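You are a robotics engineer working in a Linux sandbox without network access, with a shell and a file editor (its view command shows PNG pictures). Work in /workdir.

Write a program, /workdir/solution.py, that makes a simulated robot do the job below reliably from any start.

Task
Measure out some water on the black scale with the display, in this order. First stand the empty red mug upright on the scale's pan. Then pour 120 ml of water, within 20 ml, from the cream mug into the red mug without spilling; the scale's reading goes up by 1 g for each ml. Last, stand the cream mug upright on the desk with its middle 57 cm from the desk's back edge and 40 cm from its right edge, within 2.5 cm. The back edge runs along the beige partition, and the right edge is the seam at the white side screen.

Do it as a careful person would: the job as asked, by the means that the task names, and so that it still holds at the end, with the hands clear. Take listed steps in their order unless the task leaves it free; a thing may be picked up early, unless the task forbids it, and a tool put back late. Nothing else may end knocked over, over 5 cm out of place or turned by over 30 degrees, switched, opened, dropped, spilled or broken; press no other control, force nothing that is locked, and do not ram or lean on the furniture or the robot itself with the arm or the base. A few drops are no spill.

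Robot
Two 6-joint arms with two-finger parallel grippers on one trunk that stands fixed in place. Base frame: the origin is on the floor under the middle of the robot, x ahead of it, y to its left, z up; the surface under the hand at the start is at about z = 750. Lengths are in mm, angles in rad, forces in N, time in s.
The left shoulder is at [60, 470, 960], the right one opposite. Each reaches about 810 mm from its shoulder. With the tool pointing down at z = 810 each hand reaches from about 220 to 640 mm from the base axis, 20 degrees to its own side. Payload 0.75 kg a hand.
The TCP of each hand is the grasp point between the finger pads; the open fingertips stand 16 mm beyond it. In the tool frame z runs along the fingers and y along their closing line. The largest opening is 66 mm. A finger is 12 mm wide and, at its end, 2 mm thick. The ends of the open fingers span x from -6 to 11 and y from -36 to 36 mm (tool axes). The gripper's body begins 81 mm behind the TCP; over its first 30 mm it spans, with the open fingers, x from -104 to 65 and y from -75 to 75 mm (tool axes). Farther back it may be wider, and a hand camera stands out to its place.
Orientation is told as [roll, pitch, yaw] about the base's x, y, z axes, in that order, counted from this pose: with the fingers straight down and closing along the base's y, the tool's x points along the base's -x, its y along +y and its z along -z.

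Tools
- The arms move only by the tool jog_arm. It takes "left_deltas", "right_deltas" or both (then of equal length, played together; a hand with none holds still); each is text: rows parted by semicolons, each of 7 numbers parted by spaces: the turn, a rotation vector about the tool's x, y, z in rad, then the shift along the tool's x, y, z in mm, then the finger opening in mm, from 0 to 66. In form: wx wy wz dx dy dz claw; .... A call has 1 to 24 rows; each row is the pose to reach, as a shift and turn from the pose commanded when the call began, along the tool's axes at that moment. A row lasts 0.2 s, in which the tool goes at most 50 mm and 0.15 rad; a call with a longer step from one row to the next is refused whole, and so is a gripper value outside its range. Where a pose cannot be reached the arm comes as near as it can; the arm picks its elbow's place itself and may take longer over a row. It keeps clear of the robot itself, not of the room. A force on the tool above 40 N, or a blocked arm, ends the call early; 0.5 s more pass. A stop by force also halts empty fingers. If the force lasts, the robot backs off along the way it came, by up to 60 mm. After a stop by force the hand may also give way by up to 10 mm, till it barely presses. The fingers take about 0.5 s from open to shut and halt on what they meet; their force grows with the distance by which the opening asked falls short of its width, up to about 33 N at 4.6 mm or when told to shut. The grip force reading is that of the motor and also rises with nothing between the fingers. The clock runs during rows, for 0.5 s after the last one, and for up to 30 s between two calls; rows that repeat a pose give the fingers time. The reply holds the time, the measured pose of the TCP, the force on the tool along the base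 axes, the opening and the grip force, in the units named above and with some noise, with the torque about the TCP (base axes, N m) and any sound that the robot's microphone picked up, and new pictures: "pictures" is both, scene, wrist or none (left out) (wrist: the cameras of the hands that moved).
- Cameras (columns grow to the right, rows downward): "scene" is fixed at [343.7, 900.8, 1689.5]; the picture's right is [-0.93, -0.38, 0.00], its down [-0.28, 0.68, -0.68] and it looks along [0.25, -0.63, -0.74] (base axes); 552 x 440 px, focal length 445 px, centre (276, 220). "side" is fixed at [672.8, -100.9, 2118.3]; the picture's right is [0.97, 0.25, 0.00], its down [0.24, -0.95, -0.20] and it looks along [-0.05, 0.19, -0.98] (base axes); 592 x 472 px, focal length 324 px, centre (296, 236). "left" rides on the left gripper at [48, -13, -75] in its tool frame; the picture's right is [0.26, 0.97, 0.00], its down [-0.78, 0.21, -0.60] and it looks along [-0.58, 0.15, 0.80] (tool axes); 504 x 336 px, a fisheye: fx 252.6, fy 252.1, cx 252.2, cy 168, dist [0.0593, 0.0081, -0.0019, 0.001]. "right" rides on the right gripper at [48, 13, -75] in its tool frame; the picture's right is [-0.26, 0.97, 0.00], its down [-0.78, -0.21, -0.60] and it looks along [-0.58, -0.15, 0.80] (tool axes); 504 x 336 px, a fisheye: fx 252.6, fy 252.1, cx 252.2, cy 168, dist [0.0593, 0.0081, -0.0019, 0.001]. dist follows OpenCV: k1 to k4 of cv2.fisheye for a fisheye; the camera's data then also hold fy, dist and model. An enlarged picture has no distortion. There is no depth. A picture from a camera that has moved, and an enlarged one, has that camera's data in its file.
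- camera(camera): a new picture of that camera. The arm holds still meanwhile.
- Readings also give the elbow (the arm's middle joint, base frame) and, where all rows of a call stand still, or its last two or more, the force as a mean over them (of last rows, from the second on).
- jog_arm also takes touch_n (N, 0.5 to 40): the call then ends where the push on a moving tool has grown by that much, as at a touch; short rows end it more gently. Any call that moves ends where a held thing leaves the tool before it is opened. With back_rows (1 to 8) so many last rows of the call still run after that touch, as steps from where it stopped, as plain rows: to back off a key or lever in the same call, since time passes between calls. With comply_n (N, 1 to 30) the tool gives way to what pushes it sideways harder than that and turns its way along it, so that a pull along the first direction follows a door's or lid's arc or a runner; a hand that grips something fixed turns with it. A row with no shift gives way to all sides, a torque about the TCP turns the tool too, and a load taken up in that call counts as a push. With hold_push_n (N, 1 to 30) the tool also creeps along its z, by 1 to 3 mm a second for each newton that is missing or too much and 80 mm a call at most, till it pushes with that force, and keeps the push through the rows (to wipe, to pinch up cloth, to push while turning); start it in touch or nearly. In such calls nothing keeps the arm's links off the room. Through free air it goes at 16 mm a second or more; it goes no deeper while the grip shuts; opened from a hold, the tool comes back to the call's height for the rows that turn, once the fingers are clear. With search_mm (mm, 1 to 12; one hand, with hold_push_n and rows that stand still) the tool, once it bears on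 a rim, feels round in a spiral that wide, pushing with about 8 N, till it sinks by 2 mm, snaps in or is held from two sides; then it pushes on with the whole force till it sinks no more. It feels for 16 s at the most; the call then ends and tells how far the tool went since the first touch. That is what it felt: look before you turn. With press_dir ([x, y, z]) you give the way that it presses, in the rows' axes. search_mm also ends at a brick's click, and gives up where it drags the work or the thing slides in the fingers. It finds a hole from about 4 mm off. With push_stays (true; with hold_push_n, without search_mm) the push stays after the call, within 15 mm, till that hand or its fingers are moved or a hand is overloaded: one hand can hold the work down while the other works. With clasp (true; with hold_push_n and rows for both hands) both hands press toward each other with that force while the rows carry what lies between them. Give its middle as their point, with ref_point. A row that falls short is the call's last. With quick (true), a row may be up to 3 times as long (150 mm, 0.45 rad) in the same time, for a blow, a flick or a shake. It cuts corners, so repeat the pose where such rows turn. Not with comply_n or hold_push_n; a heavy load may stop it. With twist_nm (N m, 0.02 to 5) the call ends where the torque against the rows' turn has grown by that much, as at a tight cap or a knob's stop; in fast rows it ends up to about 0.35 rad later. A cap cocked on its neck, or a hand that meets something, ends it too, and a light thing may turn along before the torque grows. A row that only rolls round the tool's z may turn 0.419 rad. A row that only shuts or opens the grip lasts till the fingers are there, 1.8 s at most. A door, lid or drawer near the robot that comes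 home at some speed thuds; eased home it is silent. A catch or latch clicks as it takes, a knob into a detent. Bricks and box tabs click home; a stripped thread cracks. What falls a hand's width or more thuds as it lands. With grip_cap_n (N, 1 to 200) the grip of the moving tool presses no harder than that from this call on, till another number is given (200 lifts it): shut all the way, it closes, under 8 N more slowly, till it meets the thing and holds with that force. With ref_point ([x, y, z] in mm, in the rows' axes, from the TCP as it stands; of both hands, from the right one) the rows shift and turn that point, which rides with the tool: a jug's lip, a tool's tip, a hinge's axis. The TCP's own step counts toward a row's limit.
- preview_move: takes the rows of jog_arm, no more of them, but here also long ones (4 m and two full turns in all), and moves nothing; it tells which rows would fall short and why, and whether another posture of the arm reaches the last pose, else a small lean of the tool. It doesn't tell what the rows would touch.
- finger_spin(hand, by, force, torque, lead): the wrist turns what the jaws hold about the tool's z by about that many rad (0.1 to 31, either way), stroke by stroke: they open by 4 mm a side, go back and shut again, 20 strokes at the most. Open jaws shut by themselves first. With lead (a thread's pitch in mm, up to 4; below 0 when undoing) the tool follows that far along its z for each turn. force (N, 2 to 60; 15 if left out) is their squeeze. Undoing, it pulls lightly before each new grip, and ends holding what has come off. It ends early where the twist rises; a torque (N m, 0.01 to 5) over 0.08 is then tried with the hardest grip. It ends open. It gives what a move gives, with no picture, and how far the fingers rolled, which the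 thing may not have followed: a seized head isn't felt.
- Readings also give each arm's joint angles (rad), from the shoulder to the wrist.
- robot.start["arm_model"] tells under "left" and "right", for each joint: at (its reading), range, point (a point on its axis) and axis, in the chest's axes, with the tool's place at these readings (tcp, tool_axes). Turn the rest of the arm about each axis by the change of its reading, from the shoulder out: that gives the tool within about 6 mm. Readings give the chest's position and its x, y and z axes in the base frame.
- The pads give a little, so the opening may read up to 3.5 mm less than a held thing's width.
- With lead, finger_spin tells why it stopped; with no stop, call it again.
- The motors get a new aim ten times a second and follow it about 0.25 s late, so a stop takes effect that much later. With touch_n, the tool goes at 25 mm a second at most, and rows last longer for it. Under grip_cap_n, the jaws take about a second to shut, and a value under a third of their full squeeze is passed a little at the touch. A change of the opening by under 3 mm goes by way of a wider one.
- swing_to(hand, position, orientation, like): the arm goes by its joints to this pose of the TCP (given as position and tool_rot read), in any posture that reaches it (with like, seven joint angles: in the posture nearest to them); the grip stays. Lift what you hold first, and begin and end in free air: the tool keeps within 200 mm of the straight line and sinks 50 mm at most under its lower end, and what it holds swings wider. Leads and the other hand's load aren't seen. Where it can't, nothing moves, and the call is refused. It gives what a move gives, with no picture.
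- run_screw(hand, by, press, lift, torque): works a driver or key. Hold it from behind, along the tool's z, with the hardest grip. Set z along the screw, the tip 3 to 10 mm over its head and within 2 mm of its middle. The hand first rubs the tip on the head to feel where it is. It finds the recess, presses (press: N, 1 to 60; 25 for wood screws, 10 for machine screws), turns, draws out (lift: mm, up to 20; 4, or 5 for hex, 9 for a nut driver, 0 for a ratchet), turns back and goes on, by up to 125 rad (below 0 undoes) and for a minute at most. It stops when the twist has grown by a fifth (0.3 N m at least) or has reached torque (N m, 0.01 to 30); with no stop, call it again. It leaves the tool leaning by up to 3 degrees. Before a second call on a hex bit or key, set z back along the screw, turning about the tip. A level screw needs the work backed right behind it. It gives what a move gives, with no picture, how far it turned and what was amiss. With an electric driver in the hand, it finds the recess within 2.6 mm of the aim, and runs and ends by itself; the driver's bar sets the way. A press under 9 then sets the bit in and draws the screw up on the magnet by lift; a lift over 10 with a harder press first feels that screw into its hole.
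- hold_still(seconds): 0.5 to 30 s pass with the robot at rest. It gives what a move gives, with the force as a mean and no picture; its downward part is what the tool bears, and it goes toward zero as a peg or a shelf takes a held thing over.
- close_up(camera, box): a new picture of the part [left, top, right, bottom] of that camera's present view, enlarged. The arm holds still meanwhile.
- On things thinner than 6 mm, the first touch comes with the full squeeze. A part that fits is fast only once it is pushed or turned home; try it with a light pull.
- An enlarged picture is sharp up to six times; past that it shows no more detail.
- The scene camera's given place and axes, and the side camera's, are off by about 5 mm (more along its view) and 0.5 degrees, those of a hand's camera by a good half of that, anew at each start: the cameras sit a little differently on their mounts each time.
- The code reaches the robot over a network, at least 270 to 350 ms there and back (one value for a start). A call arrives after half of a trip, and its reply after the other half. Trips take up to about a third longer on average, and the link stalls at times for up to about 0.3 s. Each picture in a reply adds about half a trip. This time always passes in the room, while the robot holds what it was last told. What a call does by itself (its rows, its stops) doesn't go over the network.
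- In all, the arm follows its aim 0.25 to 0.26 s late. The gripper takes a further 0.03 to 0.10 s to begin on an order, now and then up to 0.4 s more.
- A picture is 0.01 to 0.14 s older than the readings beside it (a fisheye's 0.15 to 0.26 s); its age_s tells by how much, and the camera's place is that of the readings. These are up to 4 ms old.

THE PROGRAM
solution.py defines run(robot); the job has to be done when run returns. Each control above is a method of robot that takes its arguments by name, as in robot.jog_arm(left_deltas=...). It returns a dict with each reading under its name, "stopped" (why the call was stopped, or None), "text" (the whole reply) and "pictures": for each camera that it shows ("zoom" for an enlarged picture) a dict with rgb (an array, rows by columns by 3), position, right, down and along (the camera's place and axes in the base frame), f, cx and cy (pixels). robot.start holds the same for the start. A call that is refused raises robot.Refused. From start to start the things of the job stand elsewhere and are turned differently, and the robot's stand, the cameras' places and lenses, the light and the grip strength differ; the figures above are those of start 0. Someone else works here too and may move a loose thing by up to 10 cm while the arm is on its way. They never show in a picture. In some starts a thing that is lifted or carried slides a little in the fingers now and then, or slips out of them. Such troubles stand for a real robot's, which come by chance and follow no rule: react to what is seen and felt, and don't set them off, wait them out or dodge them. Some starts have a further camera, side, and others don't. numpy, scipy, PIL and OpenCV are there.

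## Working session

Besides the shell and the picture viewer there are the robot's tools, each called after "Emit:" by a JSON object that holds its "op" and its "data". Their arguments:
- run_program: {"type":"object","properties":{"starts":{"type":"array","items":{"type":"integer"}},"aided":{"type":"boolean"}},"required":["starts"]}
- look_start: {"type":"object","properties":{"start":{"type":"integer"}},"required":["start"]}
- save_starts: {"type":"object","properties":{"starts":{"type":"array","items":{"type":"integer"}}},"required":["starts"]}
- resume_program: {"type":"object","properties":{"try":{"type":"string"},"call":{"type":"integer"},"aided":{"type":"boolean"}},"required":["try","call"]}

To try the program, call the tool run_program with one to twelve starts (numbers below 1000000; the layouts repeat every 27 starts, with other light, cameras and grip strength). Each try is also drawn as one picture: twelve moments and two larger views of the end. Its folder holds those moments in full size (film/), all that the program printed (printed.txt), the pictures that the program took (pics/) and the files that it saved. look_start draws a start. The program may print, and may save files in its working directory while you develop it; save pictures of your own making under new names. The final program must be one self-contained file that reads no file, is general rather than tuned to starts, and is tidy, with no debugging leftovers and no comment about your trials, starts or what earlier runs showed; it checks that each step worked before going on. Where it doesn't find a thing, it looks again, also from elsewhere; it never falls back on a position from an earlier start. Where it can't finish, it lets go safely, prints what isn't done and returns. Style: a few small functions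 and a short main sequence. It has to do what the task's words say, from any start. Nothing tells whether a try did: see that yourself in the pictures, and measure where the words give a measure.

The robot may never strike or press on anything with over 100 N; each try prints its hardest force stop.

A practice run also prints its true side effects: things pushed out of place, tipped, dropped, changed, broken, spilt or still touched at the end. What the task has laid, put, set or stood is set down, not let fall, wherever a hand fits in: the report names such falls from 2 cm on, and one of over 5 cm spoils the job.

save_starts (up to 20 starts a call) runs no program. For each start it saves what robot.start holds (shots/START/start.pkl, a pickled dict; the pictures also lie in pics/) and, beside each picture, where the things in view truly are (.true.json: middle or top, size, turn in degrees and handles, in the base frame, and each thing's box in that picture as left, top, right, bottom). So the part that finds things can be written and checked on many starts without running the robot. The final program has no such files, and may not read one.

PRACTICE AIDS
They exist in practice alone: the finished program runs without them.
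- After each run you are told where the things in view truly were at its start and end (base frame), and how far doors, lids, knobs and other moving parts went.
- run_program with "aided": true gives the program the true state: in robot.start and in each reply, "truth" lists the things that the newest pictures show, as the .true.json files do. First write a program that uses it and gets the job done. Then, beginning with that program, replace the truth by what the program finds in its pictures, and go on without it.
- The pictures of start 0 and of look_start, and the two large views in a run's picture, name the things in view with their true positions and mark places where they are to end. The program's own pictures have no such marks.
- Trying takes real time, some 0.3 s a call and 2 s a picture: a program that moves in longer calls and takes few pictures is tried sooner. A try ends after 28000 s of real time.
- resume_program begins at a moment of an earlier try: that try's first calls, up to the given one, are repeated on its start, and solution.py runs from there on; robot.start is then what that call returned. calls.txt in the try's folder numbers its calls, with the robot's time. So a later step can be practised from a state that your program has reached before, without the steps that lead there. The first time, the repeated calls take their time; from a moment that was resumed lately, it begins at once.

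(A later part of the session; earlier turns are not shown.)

```bash
cd /workdir; cat build.sh; wc -l src/*; cat src/a_head.py src/c_arm.py
```

```text
#!/bin/sh
cd /workdir
if [ "$1" = final ]; then cat src/[a-g]_*.py > solution.py
else cat src/[a-g]_*.py dev/rec.py dev/trace.py > solution.py; for x in "$@"; do echo "$x" >> solution.py; done; fi
python -c "import ast;ast.parse(open('/workdir/solution.py').read())"
   82 src/a_head.py
  389 src/b_vision.py
  177 src/c_arm.py
  157 src/d_sight.py
  154 src/e_plan.py
  338 src/f_job.py
   18 src/g_main.py
 1315 total
"""Stand the red mug on the scale, pour 120 ml into it from the cream mug, and set the cream mug down at its mark.

Lengths are in mm, angles in rad, and places are in the robot's base frame.
"""
import collections
import contextlib
import copy
import itertools

import cv2
import numpy as np
from scipy.ndimage import gaussian_filter1d, maximum_filter, uniform_filter1d
from scipy.spatial.distance import cdist
from scipy.spatial.transform import Rotation

AMOUNT, FROM_BACK, FROM_RIGHT = 120, 570.0, 400.0
DESK_Z, SCALE_Z = 750.0, 768.0
MUG_R, MUG_H, WALL_R, HANDLE_R = 39.0, 95.0, 37.0, 77.0
SCALE_HALF, DISPLAY_HALF = np.array([110.0, 85.0]), np.array([12.0, 30.0])
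PAN_AT, DISPLAY_AT = np.array([18.0, 0.0, 0.0]), np.array([-86.5, 0.0, 0.0])
SCREEN_LENGTH, SCREEN_H = 505.0, 200.0
PLATFORM_X, PLATFORM_Z = 165.0, 835.0
X, Y, Z = np.eye(3)
DOWN = np.diag([-1.0, 1.0, -1.0])
CUBE = np.array(list(itertools.product((-1.0, 1.0), repeat=3)))
DEG = np.pi / 180


class Failure(Exception):
    """The job cannot be finished."""


class Mishap(Failure):
    """Something went amiss that another try may mend."""


# ---------------------------------------------------------------- geometry

def norm(v):
    return np.linalg.norm(v, axis=-1)


def unit(v):
    return v / (norm(v)[..., None] + 1e-12)


def turn(vector):
    return Rotation.from_rotvec(vector).as_matrix()


def turn_of(matrix):
    return Rotation.from_matrix(matrix).as_rotvec()


def spin(axis, angle):
    c, s = np.cos(angle), np.sin(angle)
    return np.array([[c, 0, s], [0, 1, 0], [-s, 0, c]] if axis is Y else [[c, -s, 0], [s, c, 0], [0, 0, 1]])


def compose(pose, local):
    return pose[0] + pose[1] @ local[0], pose[1] @ local[1]


def between(start, end, share):
    return start[0] + share * (end[0] - start[0]), turn(share * turn_of(end[1] @ start[1].T)) @ start[1]


def heading(angle):
    return np.stack([np.cos(angle), np.sin(angle), np.zeros_like(angle, float)], -1)


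def azimuth(v):
    return np.arctan2(v[..., 1], v[..., 0])


def wrap(angle):
    return (angle + np.pi) % (2 * np.pi) - np.pi


def grid(*axes):
    return np.stack(np.meshgrid(*axes, indexing='ij'), -1).astype(float)


# ---------------------------------------------------------------- the arms

MIRROR = {'left': np.array([-1, 1, 1, -1, 1, -1]), 'right': np.ones(6)}
SHOULDER = {'left': np.array([60.0, 470.0, 960.0]), 'right': np.array([60.0, -470.0, 960.0])}
UPPER_ARM, KINK, FOREARM, WRIST = 305.9, 0.1965, 300.0, 199.8
LOWEST = np.array([-3.05, -1.81, 0.03, -3.05, -1.83, -3.05])
HIGHEST = np.array([3.05, 1.22, 3.10, 3.05, 2.19, 3.05])
MASSES, MOST_MOMENT = np.array([0.8, 1.0, 0.45]), 1.29
SAG, DRAG, FRICTION = np.array([0, 0.032, 0.0135, 0, 0, 0]), 0.011, np.array([0.003, 0.010, 0.003, 0.0045, 0.004, 0.004])
ROW_TIME, WIDE, CLEAR_Z = 0.2, 66.0, 1020.0


def chain(side, joints):
    """The shoulder, elbow, wrist and TCP, and the tool's axes, at these joint angles."""
    q = joints * MIRROR[side]
    forearm = spin(Z, q[0]) @ spin(Y, q[1] + q[2])
    R = forearm @ spin(Z, q[3]) @ spin(Y, q[4]) @ spin(Z, q[5])
    links = [SHOULDER[side], UPPER_ARM * (spin(Z, q[0]) @ spin(Y, q[1] + KINK))[:, 2], FOREARM * forearm[:, 2], WRIST * R[:, 2]]
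    return np.cumsum(links, axis=0), R


def forward(side, joints):
    points, R = chain(side, joints)
    return points[-1], R


def inverse(side, p, R):
    """The joint angles for a tool pose, elbow up and wrist bent down; None if it is out of reach."""
    wrist = p - WRIST * R[:, 2] - SHOULDER[side]
    cosine = (wrist @ wrist - UPPER_ARM ** 2 - FOREARM ** 2) / (2 * UPPER_ARM * FOREARM)
    if abs(cosine) > 1:
        return None
    bend, waist = np.arccos(cosine), azimuth(wrist)
    lift = np.arctan2(norm(wrist[:2]), wrist[2]) - np.arctan2(FOREARM * np.sin(bend), UPPER_ARM + FOREARM * cosine) - KINK
    M = (spin(Z, waist) @ spin(Y, lift + bend + KINK)).T @ R
    return MIRROR[side] * [waist, lift, bend + KINK, azimuth(M[:, 2]), np.arccos(M[2, 2]), np.arctan2(M[2, 1], -M[2, 0])]


def moments(side, joints, load=0.0, place=None):
    """What gravity asks of each joint, in kg m, with a load at this place or else at the TCP."""
    points = chain(side, joints)[0]
    radii = np.r_[points, [points[-1] if place is None else place]] @ heading(joints[0] * MIRROR[side][0]) / 1000
    return np.array([0, *((radii[1:] - radius) @ [*MASSES, load] for radius in radii[:2]), 0, 0, 0])


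def tool(facing, lean=0.0):
    """Tool axes with the camera looking towards this azimuth and the fingers leaning that way from straight down."""
    return spin(Z, facing) @ spin(Y, -lean) @ DOWN


def eased(seconds):
    count = max(1, int(np.ceil(seconds / ROW_TIME)))
    return (1 - np.cos(np.pi * np.arange(1, count + 1) / count)) / 2


def strain(side, p, R, load=0.0, place=None):
    """How awkward a tool pose is: 0 for an easy one, infinite for one beyond the joints, near a dead point,
    or so far out that the shoulder could not raise the load."""
    joints = inverse(side, p, R)
    if joints is None:
        return np.inf
    margins = np.r_[np.minimum(joints - LOWEST, HIGHEST - joints) - 0.15, joints[2] - 0.85, joints[4] - 0.3,
                    5 * (MOST_MOMENT - moments(side, joints, load, place)[1])]
    return np.inf if margins.min() < 0 else np.clip(1 - margins / 0.5, 0, 1) ** 2 @ [1, 1, 1, 1, 1, 1, 3, 1, 3]


class Arm:
    """One arm. Poses are true ones: its joints' offsets, sag and friction are made up for here."""

    def __init__(self, robot, side):
        self.robot, self.side = robot, side
        self.offsets, self.play, self.bias = np.zeros((3, 6))
        self.opening, self.load = WIDE, 0.0
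        self.note(robot.start)
        self.take_bearings()

    def note(self, reply):
        self.joints = np.delete(reply[self.side + '_joint angles'], 2)
        self.gap = reply[self.side + '_opening']

    def pose(self):
        return forward(self.side, self.joints + self.offsets + self.play)

    def take_bearings(self):
        """Commands the pose that the arm has, since rows count from the commanded one."""
        self.command = self.joints - SAG * moments(self.side, self.joints, self.load)
        p, R = forward(self.side, self.command)
        with contextlib.suppress(self.robot.Refused):
            self.note(self.robot.swing_to(hand=self.side, position=p.tolist(), like=np.insert(self.command, 2, 0).tolist(),
                                          orientation=Rotation.from_matrix(R @ DOWN).as_euler('xyz').tolist()))

    def jog(self, commands):
        """Plays joint commands as rows."""
        poses = [forward(self.side, self.command)]
        for command in commands:
            start, end = poses[-1], forward(self.side, command)
            count = int(max(norm(end[0] - start[0]) / 49, norm(turn_of(end[1] @ start[1].T)) / 0.148)) + 1
            poses += [between(start, end, k / count) for k in range(1, count + 1)]
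        for first in range(0, len(poses) - 1, 24):
            p0, R0 = poses[first]
            rows = [[*turn_of(R0.T @ R), *(R0.T @ (p - p0)), self.opening] for p, R in poses[first + 1:first + 25]]
            text = '; '.join(' '.join(f'{value:.5f}' for value in row) for row in rows)
            reply = self.robot.jog_arm(**{self.side + '_deltas': text})
            self.note(reply)
            if reply['stopped']:
                self.take_bearings()
                raise Mishap(f'the {self.side} arm was stopped: {reply["stopped"]}')
        self.command = commands[-1]

    def follow(self, path, rest=2, learn=0.5):
        """Goes along true joint angles, one set a row, leading each joint by its friction and easing off at the end."""
        path = np.array(path) - self.offsets - self.play
        lead, commands = np.zeros(6), []
        for joints, step in zip(path, np.diff([self.joints, *path], axis=0)):
            lead, weight = np.clip(lead + step / 0.003, -1, 1), moments(self.side, joints, self.load)
            still = joints - SAG * weight - self.bias
            commands.append(still + lead * (FRICTION + DRAG * np.abs(weight)))
        self.jog(commands + [commands[-1]] * rest + [still])
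        self.bias = self.bias + learn * np.clip(self.joints - path[-1], -0.03, 0.03) * np.abs(lead)

    def solve(self, poses):
        path = [inverse(self.side, *pose) for pose in poses]
        if any(joints is None for joints in path) or np.abs(np.diff([self.joints, *path], axis=0)).max() > 1:
            raise Mishap(f'the {self.side} hand cannot reach {poses[-1][0].round()}')
        return path

    def move(self, p, R, speed=120.0, learn=0.5):
        """Goes in a straight line, at this mean speed; a radian counts as 250 mm."""
        start = self.pose()
        length = max(norm(p - start[0]), 250 * norm(turn_of(R @ start[1].T)))
        self.follow(self.solve([between(start, (p, R), share) for share in eased(length / speed + 0.3)]), learn=learn)

    def settle(self, p, R, speed=120.0):
        """Goes to a pose and corrects what the arm falls short of it."""
        for _ in range(3):
            self.move(p, R, speed)
            now = self.pose()
            if norm(now[0] - p) < 3 and norm(turn_of(now[1] @ R.T)) < 0.02:
                return

    def raised(self, p, R, height):
        """A pose lifted to this height, or as near to it as the arm reaches with ease."""
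        poses = [(p + rise * Z, R) for rise in np.arange(height - p[2], 0, -10)]
        return next((pose for pose in poses if strain(self.side, *pose) < np.inf), (p, R))

    def travel(self, p, R):
        """Takes the empty hand to a pose by its joints, by way of a height that clears all things."""
        if self.pose()[0][2] < CLEAR_Z - 20:
            self.move(*self.raised(*self.pose(), CLEAR_Z), speed=150)
        self.play[:] = 0
        start, end = self.joints + self.offsets, inverse(self.side, *self.raised(p, R, CLEAR_Z))
        seconds = np.max(np.abs(end - start) / [0.35, 0.35, 0.4, 0.6, 0.5, 0.5]) + 0.5
        self.follow([start + (end - start) * share for share in eased(seconds)])
        if norm(self.pose()[0] - p) > 15:
            self.move(p, R)

    def park(self):
        rest = SHOULDER[self.side] + [190, 0, 140]
        if norm(self.pose()[0] - rest) > 40:
            self.opening = WIDE
            self.travel(rest, tool(0))

    def grip(self, opening):
        self.opening = opening
        self.jog([self.command] * 4)

    def vantages(self, target, facing, distance, height):
        """Easy poses from which the hand's camera sees a point, with costs: the less, the nearer to what is asked."""
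        found = []
        for swing, back in itertools.product(np.arange(-180, 180, 10) * DEG, range(75, 700, 25)):
            p = (target - back * heading(facing + swing)) * [1, 1, 0] + height * Z
            R = tool(facing + swing, np.arctan2(back, height - target[2]) - 14 * DEG)
            cost = strain(self.side, p, R) + abs(swing) / 0.4 + abs(back - distance) / 100
            if cost < np.inf and p[0] > PLATFORM_X + 30:
                found.append((cost, (p, R)))
        return sorted(found, key=lambda entry: entry[0])
```

```bash
cd /workdir; cat src/e_plan.py src/f_job.py src/g_main.py
```

```text
# ---------------------------------------------------------------- planning

Hold = collections.namedtuple('Hold', 'arm pose lean side')
ANGLES = np.arange(36) * 10 * DEG
SUMS = (np.arange(36)[:, None] + np.arange(36)) % 36
BITE, ABOVE, CARRY_Z, READY = 14.0, 60.0, SCALE_Z + 17, (34, 0, 14)
HAND = np.concatenate([grid(np.linspace(*span, count), np.linspace(-half, half, count), [z]).reshape(-1, 3)
                       for z, span, half, count in ((16, (-6, 6), 21, 2), (-15, (-10, 12), 34, 2), (-48, (-15, 18), 47, 3),
                                                    (-81, (-104, 65), 75, 6), (-140, (-104, 75), 75, 6),
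                                                    (-200, (-60, 60), 60, 4))])
SHELL = np.concatenate([MUG_R * heading(ANGLES[::2]) + height * Z for height in (0, 32, 64, MUG_H)]
                       + [[(55, 0, 25), (72, 0, 45), (HANDLE_R, 0, 66), (62, 0, 88)]])


def pinch(lean, side):
    """The pose of a tool that pinches a mug's rim on the mug's x, which is on the tool's left (side 1) or right."""
    return np.array([WALL_R, -side * 5.0, MUG_H - BITE]), tool(-side * np.pi / 2, lean)


def tilted(red, grip, degrees, reach, gap):
    """The pose of a mug that pours, its x towards this azimuth, with its lip so far beyond the red mug's middle."""
    tilt = degrees * DEG
    R = spin(Z, grip) @ spin(Y, -tilt)
    rise = gap + max(min((MUG_R + reach) / np.tan(tilt), MUG_H * np.cos(tilt)), 0)
    return red - reach * heading(grip) + (MUG_H + rise) * Z - R @ [-MUG_R, 0, MUG_H], R


def beside(red, grip):
    """The upright pose from which the pouring mug begins to tilt."""
    return red + (2 * MUG_R + 26) * heading(grip) + 70 * Z, spin(Z, grip)


def grip_of(mug):
    """The pose of the tool that holds a mug, in the mug's axes turned to have x towards the grip."""
    return compose((np.zeros(3), spin(Z, -azimuth(mug.hold[0]))), mug.hold)


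def crowding(gap):
    return np.inf if gap < 4 else max(2 - gap / 15, 0) ** 2


class Planner:
    """Rates ways to handle a mug. Its tables run over holds and over the angle from the handle round to the grip."""

    def __init__(self, sight):
        self.sight = sight
        self.holds = [Hold(arm, pinch(lean * DEG, side), lean * DEG, side) for arm in sight.arms.values()
                      for lean in (0, 15, 30, 40, 50) for side in (1, -1)]

    def room(self, points, mug):
        """The least gap between points and the furniture or the standing mugs other than this one."""
        desk = (points - self.sight.desk.p) @ self.sight.desk.R
        gaps = [np.maximum(points[:, 0] - PLATFORM_X, points[:, 2] - PLATFORM_Z),
                np.max([np.abs(desk[:, 1]) - 25, -SCREEN_LENGTH - 10 - desk[:, 0], desk[:, 2] - SCREEN_H], axis=0)]
        for other in (self.sight.red, self.sight.cream):
            if other is not mug and not other.holder:
                x, y, z = ((points - other.p) @ other.R).T
                flat = np.minimum(np.hypot(x, y) - MUG_R, np.hypot(x - x.clip(0, HANDLE_R - 7), y) - 7)
                gaps.append(np.maximum(flat, z - MUG_H))
        return np.min(gaps)

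    def cost(self, mug, arm, hold, poses, ignored):
        """How awkward and how tight it is to hold a mug in these poses."""
        total = 0
        for pose in poses:
            p, R = compose(pose, hold)
            total += strain(arm.side, p, R, mug.mass, pose[0] + pose[1][:, 2] * MUG_H / 2)
            if total == np.inf:
                return total
            twist = wrap(azimuth(R[:, 1]) - np.pi / 2 - azimuth(p - SHOULDER[arm.side]))
            total += twist ** 4 / 3 + crowding(self.room(p + HAND @ R.T, ignored))
        return total / len(poses)

    def standing(self, mug, arm, hold, foot):
        """Costs of holding a mug as it stands at this place, by the grip's azimuth."""
        return np.array([self.cost(mug, arm, hold, [(foot + rise * Z, spin(Z, grip)) for rise in (0, ABOVE)], mug)
                         for grip in ANGLES])

    def handle_room(self, mug, foot):
        """Costs of a mug's standing at this place, by its handle's azimuth."""
        return np.array([crowding(self.room(foot + SHELL @ spin(Z, handle).T, mug)) for handle in ANGLES])

    def pouring(self, arm, hold, red):
        """Costs of pouring into a mug at this place, by the grip's azimuth."""
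        def poses(grip):
            return [beside(red, grip), tilted(red, grip, *READY), tilted(red, grip, 60, 5, 10), tilted(red, grip, 85, 12, 10)]

        detour = 1 - np.cos(ANGLES - azimuth(self.sight.cream.p - red))
        return detour + [self.cost(self.sight.cream, arm, hold, poses(grip), self.sight.red) for grip in ANGLES]

    def stands(self, mug, foot):
        """The table for a mug that is taken from this place or put there, by its handle's azimuth as well."""
        table = np.array([self.standing(mug, hold.arm, hold.pose, foot) + hold.lean ** 2 for hold in self.holds])
        behind = np.array([wrap(-hold.side * ANGLES) for hold in self.holds])
        spare = np.where(behind > 0, behind - 0.6 * np.array([[hold.lean] for hold in self.holds]), -behind) - 45 * DEG
        return table[:, SUMS] + np.where(spare < 0, np.inf, np.clip(1 - spare / 0.4, 0, 1))[:, :, None]

    def picking(self, mug):
        return self.stands(mug, mug.p)[:, :, round(azimuth(mug.R[:, 0]) / ANGLES[1]) % 36]

    def putting(self, mug, foot, wish=0):
        return (self.stands(mug, foot) + self.handle_room(mug, foot) + wish).min(2)

    def serving(self, red):
        """Costs of pouring, by hold and by the grip's azimuth, with what it takes to set the mug aside afterwards."""
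        aside = self.putting(self.sight.cream, self.sight.mark()).min(1).clip(0, 8)
        return np.array([self.pouring(hold.arm, hold.pose, red) for hold in self.holds]) + aside[:, None]

    def free_spots(self, mug, views):
        """Places on plain, bare desk, well away from the scale and the mark."""
        desk, scale = self.sight.desk, self.sight.scale
        spots = desk.at(grid(np.arange(-660, -300, 30), np.arange(100, 800, 30), [0]).reshape(-1, 3))
        discs = spots[:, None] + np.concatenate([radius * heading(ANGLES[::2]) for radius in (12, 26, 40, 54)])
        bare = np.zeros(len(spots), bool)
        for view in views:
            light, yellow, red = (view.read(channel, discs) for channel in (LIGHT, YELLOW, RED))
            bare |= (light.min(1) > 0.55) & (np.ptp(light, axis=1) < 0.3) & (np.abs([yellow, red]).max((0, 2)) < 0.09)
        return spots[bare & ~scale.covers(discs).any(1) & (norm(spots - self.sight.mark()) > 70)]

    def route(self, mug, end):
        """A low way for a held mug to this pose, as the mug's poses; round what is in the way, else over it."""
        def fares(way):
            poses = [between(a, b, share) for a, b in zip([start, *way], way) for share in np.linspace(0, 1, 8)]
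            tools = [compose(pose, mug.hold) for pose in poses]
            gaps = [self.room(np.r_[p + SHELL @ R.T, q + HAND @ S.T], mug) for (p, R), (q, S) in zip(poses, tools)]
            reached = all(inverse(mug.holder.side, *pose) is not None for pose in tools)
            return min(*gaps, 18) - min(gaps[0], gaps[-1], 18) if reached else -np.inf

        mug.ride()
        start, across = (mug.p, mug.R), np.cross(Z, unit((end[0] - mug.p) * [1, 1, 0]))
        ways = []
        for height, swerve in itertools.product((CARRY_Z, SCALE_Z + MUG_H + 22), (0, 40, -40, 80, -80, 130, -130)):
            first, last = ((np.r_[p[:2], height], spin(Z, azimuth(R[:, 0]))) for p, R in (start, end))
            middle = between(first, last, 0.5)
            ways.append([first, *[(middle[0] + swerve * across, middle[1])] * (swerve != 0), last, end])
        return max(ways, key=lambda way: min(fares(way), -2))

    def outlooks(self, arm, grip):
        """Poses from which the free hand sees the display and both mugs, clear of the pouring; the best first."""
        sight, display = self.sight, self.sight.scale.at(DISPLAY_AT)
        poses = [beside(sight.red.p, grip)] + [tilted(sight.red.p, grip, degrees, 0, 14) for degrees in (READY[0], 60, 85)]
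        tools = [compose(pose, grip_of(sight.cream)) for pose in poses]
        swept = [np.r_[p + SHELL @ R.T, q + HAND @ S.T] for (p, R), (q, S) in zip(poses, tools)]
        target, found = (display + sight.red.at(Z * MUG_H)) / 2, []
        for height in (950, 1030, 1110):
            for cost, (p, R) in arm.vantages(target, azimuth(target - SHOULDER[arm.side]), 200, height):
                hand = p + HAND @ R.T
                if cdist(hand, np.concatenate(swept)).min() > 90 and self.room(hand, None) > 60:
                    line = np.linspace(display, p + R @ [48, 0, -75], 30)
                    hidden = self.room(line, None) < 25 or cdist(line, swept[1]).min() < 35
                    found.append((cost + 6 * hidden, (p, R)))
        return sorted(found, key=lambda entry: entry[0])


# ---------------------------------------------------------------- the job

RELAY_COST, ML_PER_DEGREE, FIRST_TILT, FIRST_FLOW = 9.0, 5.8, 66.0, 48.0


def spread_out(ranked, count):
    """The best few of some ranked poses, no two of them near each other."""
    poses = []
    for _, pose in ranked:
        if len(poses) < count and all(norm(pose[0] - other[0]) > 80 for other in poses):
            poses.append(pose)
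    return poses


def apart_from_handle(angle, least):
    """The cost of a direction that lies this far from a handle's."""
    spare = np.abs(wrap(angle)) - least * DEG
    return np.where(spare < 0, np.inf, np.clip(1 - spare / 0.5, 0, 1))


def burst(flow, top):
    """Rows (tilt, reach, gap) of one pour: briskly past the tilt at which water begins to flow, so that it does not
    run down the wall, with the lip going forward as the stream thins, and briskly back."""
    near = np.interp(top - flow, [6, 20], [6, -5])
    brisk = min(flow + 7, top - 2)
    tilts = np.r_[np.linspace(READY[0], brisk, int((brisk - READY[0]) / 7.5) + 2)[1:],
                  np.linspace(brisk, top, int((top - brisk) / 3.3) + 2)[1:]]
    rows = [(tilt, np.interp(tilt, [READY[0], brisk, top - 5, top], [READY[1], near, near, near + 2]), 10) for tilt in tilts]
    rows += [(top, reach, 10) for reach in np.linspace(near + 4, 12.5 + near / 2, 5)]
    back = np.linspace(top, READY[0], int((top - READY[0]) / 8) + 2)[1:]
    return rows + [(tilt, 14 + near / 2, np.interp(tilt, [READY[0], top], [20, 11])) for tilt in back]


class Job:
    def __init__(self, robot):
        self.robot, self.arms = robot, [Arm(robot, side) for side in SHOULDER]
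        self.sight = Sight(robot, self.arms)
        self.plan = Planner(self.sight)
        self.scale, self.red, self.cream = self.sight.things
        self.origin, self.tare, self.poured, self.reached = None, None, 0, None

    def other(self, arm):
        return self.arms[arm is self.arms[0]]

    # ---- looking

    def middle(self):
        return np.mean([thing.p for thing in self.sight.known] or [(480, 100, DESK_Z)], axis=0) + 40 * Z

    def calibrate(self, arm):
        """Looks at the things from two sides, which tells how this arm truly stands; gives its views."""
        views, outwards = [], azimuth(self.middle() - SHOULDER[arm.side])
        for swing, distance, height in ((0.4, 100, 1080), (-0.4, 280, 1040), (0, 200, 1120), (0.7, 300, 1100)):
            arm.travel(*arm.vantages(self.middle(), outwards + swing, distance, height)[0][1])
            view = self.sight.look(arm, first=True)[-1]
            views += [view] * (sum(view in seen for seen in self.sight.seen.values()) >= 2)
            if len(views) == 2:
                return views
        raise Mishap(f'the {arm.side} hand does not see the things')

    def glances(self, arm, target, facing, distance, height):
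        """Views of a place from up to three vantages, one at a time."""
        for pose in spread_out(arm.vantages(target, facing, distance, height), 3):
            arm.travel(*pose)
            yield self.sight.look(arm)[-1]

    def survey(self):
        sight, desk, (left, right) = self.sight, self.sight.desk, self.arms
        for arm in self.arms:
            arm.park()
        views = sight.look(first=True) + self.calibrate(left)
        for thing in sight.things:
            if thing not in sight.known:
                self.locate(thing)
        for view in self.glances(left, self.scale.at([450, -250, 0]), azimuth(self.scale.R[:, 0]) - 0.3, 450, 1120):
            views = sight.renewed(views + [view])
            if desk.find_back(views, self.scale) > 15 and desk.find_screen(views) > 0.5:
                break
        else:
            raise Failure("the desk's back edge is not to be seen")
        left.park()
        views += self.calibrate(right)
        seam = desk.at([-SCREEN_LENGTH - 70, 0, 0])
        views += [sight.take(camera, seam + CUBE * [150, 150, 0]) for camera in sight.fixed]
        for view in self.glances(right, seam, azimuth(desk.R[:, 0]), 100, 1080):
            views = sight.renewed(views + [view])
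            if desk.find_back(views, self.scale) and desk.find_screen(views) and desk.find_seam(views) > 2:
                break
        else:
            raise Failure("the seam at the desk's right edge is not to be seen")
        sight.fit_desk(views)
        right.park()

    def locate(self, thing, *arms):
        """Looks at everything; if this thing is not seen, looks for it from elsewhere with a free hand."""
        self.sight.look(*arms)
        for arm in self.arms:
            if not self.sight.seen[thing] and not any(mug.holder is arm for mug in self.sight.held()):
                outwards = azimuth(self.middle() - SHOULDER[arm.side])
                any(self.sight.seen[thing] for _ in self.glances(arm, self.middle(), outwards, 250, 1120))
                arm.park()
        if not self.sight.seen[thing]:
            raise Mishap(f'the {thing.name} is not to be seen')

    # ---- handling a mug

    def fetch(self, mug, onward):
        """Picks a mug up in the way that best suits what comes next, whose table onward gives."""
        for _ in range(6):
            later = onward()
            costs = self.plan.picking(mug) + later
            if costs.min() > RELAY_COST and self.relay(mug, later, costs.min()):
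                continue
            if costs.min() == np.inf:
                raise Failure(f'there is no way to take the {mug.name}')
            row, column = np.unravel_index(np.argmin(costs), costs.shape)
            hold, grip, was = self.plan.holds[row], azimuth(mug.R[:, 0]) + ANGLES[column], mug.at(HANDLE_R * X)
            self.other(hold.arm).park()
            hold.arm.travel(*compose((mug.p + ABOVE * Z, spin(Z, grip)), hold.pose))
            self.locate(mug, hold.arm)
            p, R = compose((mug.p, spin(Z, grip)), hold.pose)
            if norm(mug.at(HANDLE_R * X) - was) < 25 and norm(hold.arm.pose()[0] - ABOVE * Z - p) < 25:
                return self.take(mug, hold.arm, p, R)
        raise Mishap(f'the {mug.name} does not stay where it is seen')

    def take(self, mug, arm, p, R):
        arm.opening = 36
        arm.settle(p + 42 * Z, R)
        arm.move(p, R, speed=60, learn=0)
        arm.grip(0)
        if not 2.5 < arm.gap < 12:
            raise Mishap(f'the fingers missed the rim of the {mug.name}')
        self.origin = mug.p, mug.R
        mug.note_hold(arm)
        arm.load = mug.mass
        arm.move(p + (CARRY_Z - DESK_Z) * Z, R, speed=50)
        self.check_hold(mug)

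    def check_hold(self, mug, *helpers):
        """Sees how a mug lies in the fingers now."""
        self.sight.look(mug.holder, *helpers)
        if mug.holder.gap < 2.5 or not self.sight.seen[mug]:
            raise Mishap(f'the {mug.name} is not in the hand as it should be')

    def carry(self, mug, pose):
        for way in self.plan.route(mug, pose):
            p, R = compose(way, mug.hold)
            now = mug.holder.pose()
            if norm(p - now[0]) + 100 * norm(turn_of(R @ now[1].T)) > 12:
                mug.holder.move(p, R, speed=90)

    def put(self, mug, place, wish=0, middle=0.0):
        """Stands the held mug on the place that this function gives; middle is that far towards its handle."""
        arm = mug.holder
        for _ in range(4):
            foot, gripped = place(), azimuth(mug.hold[0])
            costs = self.plan.standing(mug, arm, grip_of(mug), foot)[SUMS[round(gripped / ANGLES[1]) % 36]]
            costs = costs + self.plan.handle_room(mug, foot) + np.minimum(wish, RELAY_COST)
            if costs.min() == np.inf:
                raise Mishap(f'the {arm.side} hand cannot set the {mug.name} down at {foot.round()}')
            R = spin(Z, ANGLES[np.argmin(costs)])
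            self.carry(mug, (np.r_[(foot - middle * R[:, 0])[:2], CARRY_Z], R))
            self.check_hold(mug)
            if norm((mug.at(middle * X) - place())[:2]) < 20:
                self.set_down(mug, place() - middle * R[:, 0], R)
                return self.locate(mug, arm)
        raise Mishap(f'the {mug.name} does not get to its place')

    def set_down(self, mug, foot, R):
        """Lowers the held mug till it stands, lets the surface take its weight, and lets go."""
        arm = mug.holder
        arm.settle(*compose((foot + 12 * Z, R), mug.hold), speed=50)
        for load in (arm.load, 0.0):
            arm.load = load
            arm.move(*compose((foot - 2 * Z, R), mug.hold), speed=25, learn=0)
        mug.stand(foot, R)
        self.let_go(arm)

    def let_go(self, arm):
        arm.load = 0.0
        arm.grip(36)
        p, R = arm.pose()
        arm.move(*arm.raised(p, R, p[2] + ABOVE), speed=70, learn=0)
        arm.grip(WIDE)

    def put_back(self, mug):
        """Rights the held mug and stands it where it was taken from; if it is gone, notes where it may have landed."""
        arm = mug.holder
        arm.grip(0)
        mug.ride()
        upright = spin(Z, azimuth(mug.R[:, 0] + np.cross(mug.R[:, 1], Z)))
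        if arm.gap < 2.5:
            return mug.stand(np.r_[mug.p[:2], SCALE_Z if self.scale.covers(mug.p) else DESK_Z], upright)
        arm.move(arm.pose()[0] + 15 * Z, upright @ mug.hold[1], speed=80)
        self.carry(mug, (self.origin[0] + 20 * Z, self.origin[1]))
        self.set_down(mug, *self.origin)

    def recover(self):
        """Empties the hands and takes them clear."""
        for arm in self.arms:
            if not any(mug.holder is arm for mug in self.sight.held()):
                if arm.opening < WIDE:
                    self.let_go(arm)
                arm.park()
        for mug in self.sight.held():
            self.put_back(mug)
            self.recover()

    def persist(self, step):
        for tries_left in range(4, -1, -1):
            try:
                if tries_left < 4:
                    self.recover()
                return step()
            except Mishap as mishap:
                if not tries_left:
                    raise
                print(f'Trying again, since {mishap}.')

    def relay(self, mug, later, direct):
        """Stands a mug where it can be taken better, if that is worth it; tells whether it did."""
        picking, options = self.plan.picking(mug), []
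        spots = self.plan.free_spots(mug, self.sight.look())
        reach = np.max([norm(spots - shoulder) for shoulder in SHOULDER.values()], axis=0) + 0.2 * norm(spots - mug.p)
        for spot in spots[np.argsort(reach)[:10]]:
            table = self.plan.stands(mug, spot)
            wish = (table + later[:, :, None]).min((0, 1))
            putting = (table + self.plan.handle_room(mug, spot) + wish).min(2)
            options.append(((picking + putting).min(), spot, wish, putting))
        cost, spot, wish, putting = min(options, key=lambda option: option[0], default=[np.inf] * 4)
        if not cost + RELAY_COST / 2 < direct:
            return False
        self.fetch(mug, lambda: putting - putting.min())
        self.put(mug, lambda: spot, wish - wish.min())
        return True

    # ---- the steps

    def on_pan(self):
        offset = (self.red.p - self.scale.at(PAN_AT)) @ self.scale.R
        return np.abs(offset[:2]).max() < 30 and abs(offset[2]) < 5

    def stand_red(self):
        plan, red = self.plan, self.red
        self.locate(red)
        if self.on_pan():
            return
        pan = self.scale.at(PAN_AT)
        shoulder = min(SHOULDER.values(), key=lambda shoulder: norm(shoulder - pan))
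        nearer = unit((shoulder - pan) * [1, 1, 0]) * np.interp(norm((shoulder - pan)[:2]), [600, 680], [0, 20])
        fetching = (plan.picking(self.cream) + apart_from_handle(ANGLES + np.pi, 60)).min(1).clip(0, RELAY_COST)
        serving = (plan.serving(pan + nearer) + fetching[:, None]).min(0)
        wish = (serving + apart_from_handle(ANGLES[:, None] - ANGLES, 70)).min(1)
        wish = (wish - wish.min()).clip(0, RELAY_COST)
        self.fetch(red, lambda: plan.putting(red, self.scale.at(PAN_AT) + nearer, wish))
        self.put(red, lambda: self.scale.at(PAN_AT) + nearer, wish)
        if not self.on_pan():
            raise Mishap('the red mug does not stand on the pan')

    def clear_of_red_handle(self):
        return apart_from_handle(ANGLES - azimuth(self.red.R[:, 0]), 70)

    def weigh(self, watcher, outlooks):
        """The scale's reading once it is steady; the free hand moves on to other outlooks if it cannot be read."""
        readings = []
        for _ in range(10):
            self.robot.hold_still(seconds=1.0)
            readings.append(self.sight.grams([watcher]))
            if readings[-1] is None and outlooks:
                watcher.travel(*outlooks.pop(0))
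                self.sight.look(watcher)
            elif len(readings) > 1 and None not in readings[-2:] and abs(readings[-1] - readings[-2]) <= 2:
                return readings[-1]
        raise Mishap('the display cannot be read')

    def ready(self, grip, watcher):
        """Brings the cream mug's lip over the red mug, tilted short of flowing, and sees that it is there."""
        arm = self.cream.holder
        for _ in range(3):
            was = self.red.p
            arm.settle(*compose(tilted(self.red.p, grip, *READY), grip_of(self.cream)), speed=60)
            self.check_hold(self.cream, watcher)
            if not self.sight.seen[self.red] or not self.on_pan() or norm(self.red.p - was) > 25:
                raise Mishap('the red mug is no longer where it was')
            if self.cream.hold[0][2] > MUG_H + 2:
                raise Mishap('the cream mug is sliding out of the fingers')
            p, R = compose(tilted(self.red.p, grip, *READY), grip_of(self.cream))
            if norm(arm.pose()[0] - p) < 6 and norm(turn_of(arm.pose()[1] @ R.T)) < 4 * DEG:
                return

    def tip(self, grip, watcher):
        """One pour, to a tilt that should about give what is missing; notes the tilt that it truly reached."""
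        arm, hold = self.cream.holder, grip_of(self.cream)
        flow = self.reached or FIRST_FLOW
        top = flow + min((AMOUNT - self.poured) / ML_PER_DEGREE, 12) if self.reached else FIRST_TILT
        self.reached, steepest = top, compose(tilted(self.red.p, grip, top, 0, 0), hold)[1]
        arm.follow(arm.solve([compose(tilted(self.red.p, grip, *row), hold) for row in burst(flow, top)]), learn=0)
        self.check_hold(self.cream, watcher)
        self.reached = np.arccos((steepest @ self.cream.hold[1].T)[2, 2]) / DEG

    def pour(self):
        plan, red, cream = self.plan, self.red, self.cream
        self.stand_red()
        self.fetch(cream, lambda: (plan.serving(red.p) + self.clear_of_red_handle()).min(1)[:, None]
                   + apart_from_handle(ANGLES + np.pi, 60))
        arm, watcher = cream.holder, self.other(cream.holder)
        costs = plan.pouring(arm, grip_of(cream), red.p) + self.clear_of_red_handle()
        if costs.min() == np.inf:
            raise Mishap('the red mug cannot be reached with this hold')
        grip = ANGLES[np.argmin(costs)]
        p, R = beside(red.p, grip)
        self.carry(cream, (np.r_[p[:2], CARRY_Z], R @ spin(Z, -azimuth(cream.hold[0]))))
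        outlooks = spread_out(plan.outlooks(watcher, grip), 4)
        if outlooks:
            watcher.travel(*outlooks.pop(0))
        self.check_hold(cream, watcher)
        grams = self.weigh(watcher, outlooks)
        self.tare = self.tare or grams
        self.poured = grams - self.tare
        arm.move(*compose(beside(red.p, grip), grip_of(cream)), speed=80)
        while self.poured < AMOUNT - 12 and (self.reached or 0) < 100:
            self.ready(grip, watcher)
            self.tip(grip, watcher)
            self.poured = self.weigh(watcher, outlooks) - self.tare
            arm.load = cream.mass = 0.55 - self.poured / 1000
        arm.move(*compose(beside(red.p, grip), grip_of(cream)), speed=60)
        watcher.park()

    def set_aside(self):
        cream, mark, middle = self.cream, self.sight.mark, (HANDLE_R - MUG_R) / 4
        if not cream.holder:
            self.locate(cream)
            self.fetch(cream, lambda: self.plan.putting(cream, mark()))
        self.put(cream, mark, middle=middle)
        if norm(cream.at(middle * X) - mark()) > 10:
            raise Mishap('the cream mug does not stand on its mark')


def run(robot):
    job = Job(robot)
    steps = [('finding the things and the edges of the desk', job.survey),
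             ('standing the red mug on the scale', job.stand_red),
             ('pouring the water', job.pour),
             ('standing the cream mug on its mark', job.set_aside)]
    try:
        while steps:
            job.persist(steps[0][1])
            steps.pop(0)
    except Failure as failure:
        print(f'Not done, since {failure}: {"; ".join(name for name, _ in steps)}.')
    with contextlib.suppress(Failure):
        job.persist(job.recover)
    verdict = '' if abs(job.poured - AMOUNT) <= 20 else ' That is not the amount that was asked for.'
    print(f'The scale shows {job.poured} ml in the red mug.{verdict}')
```

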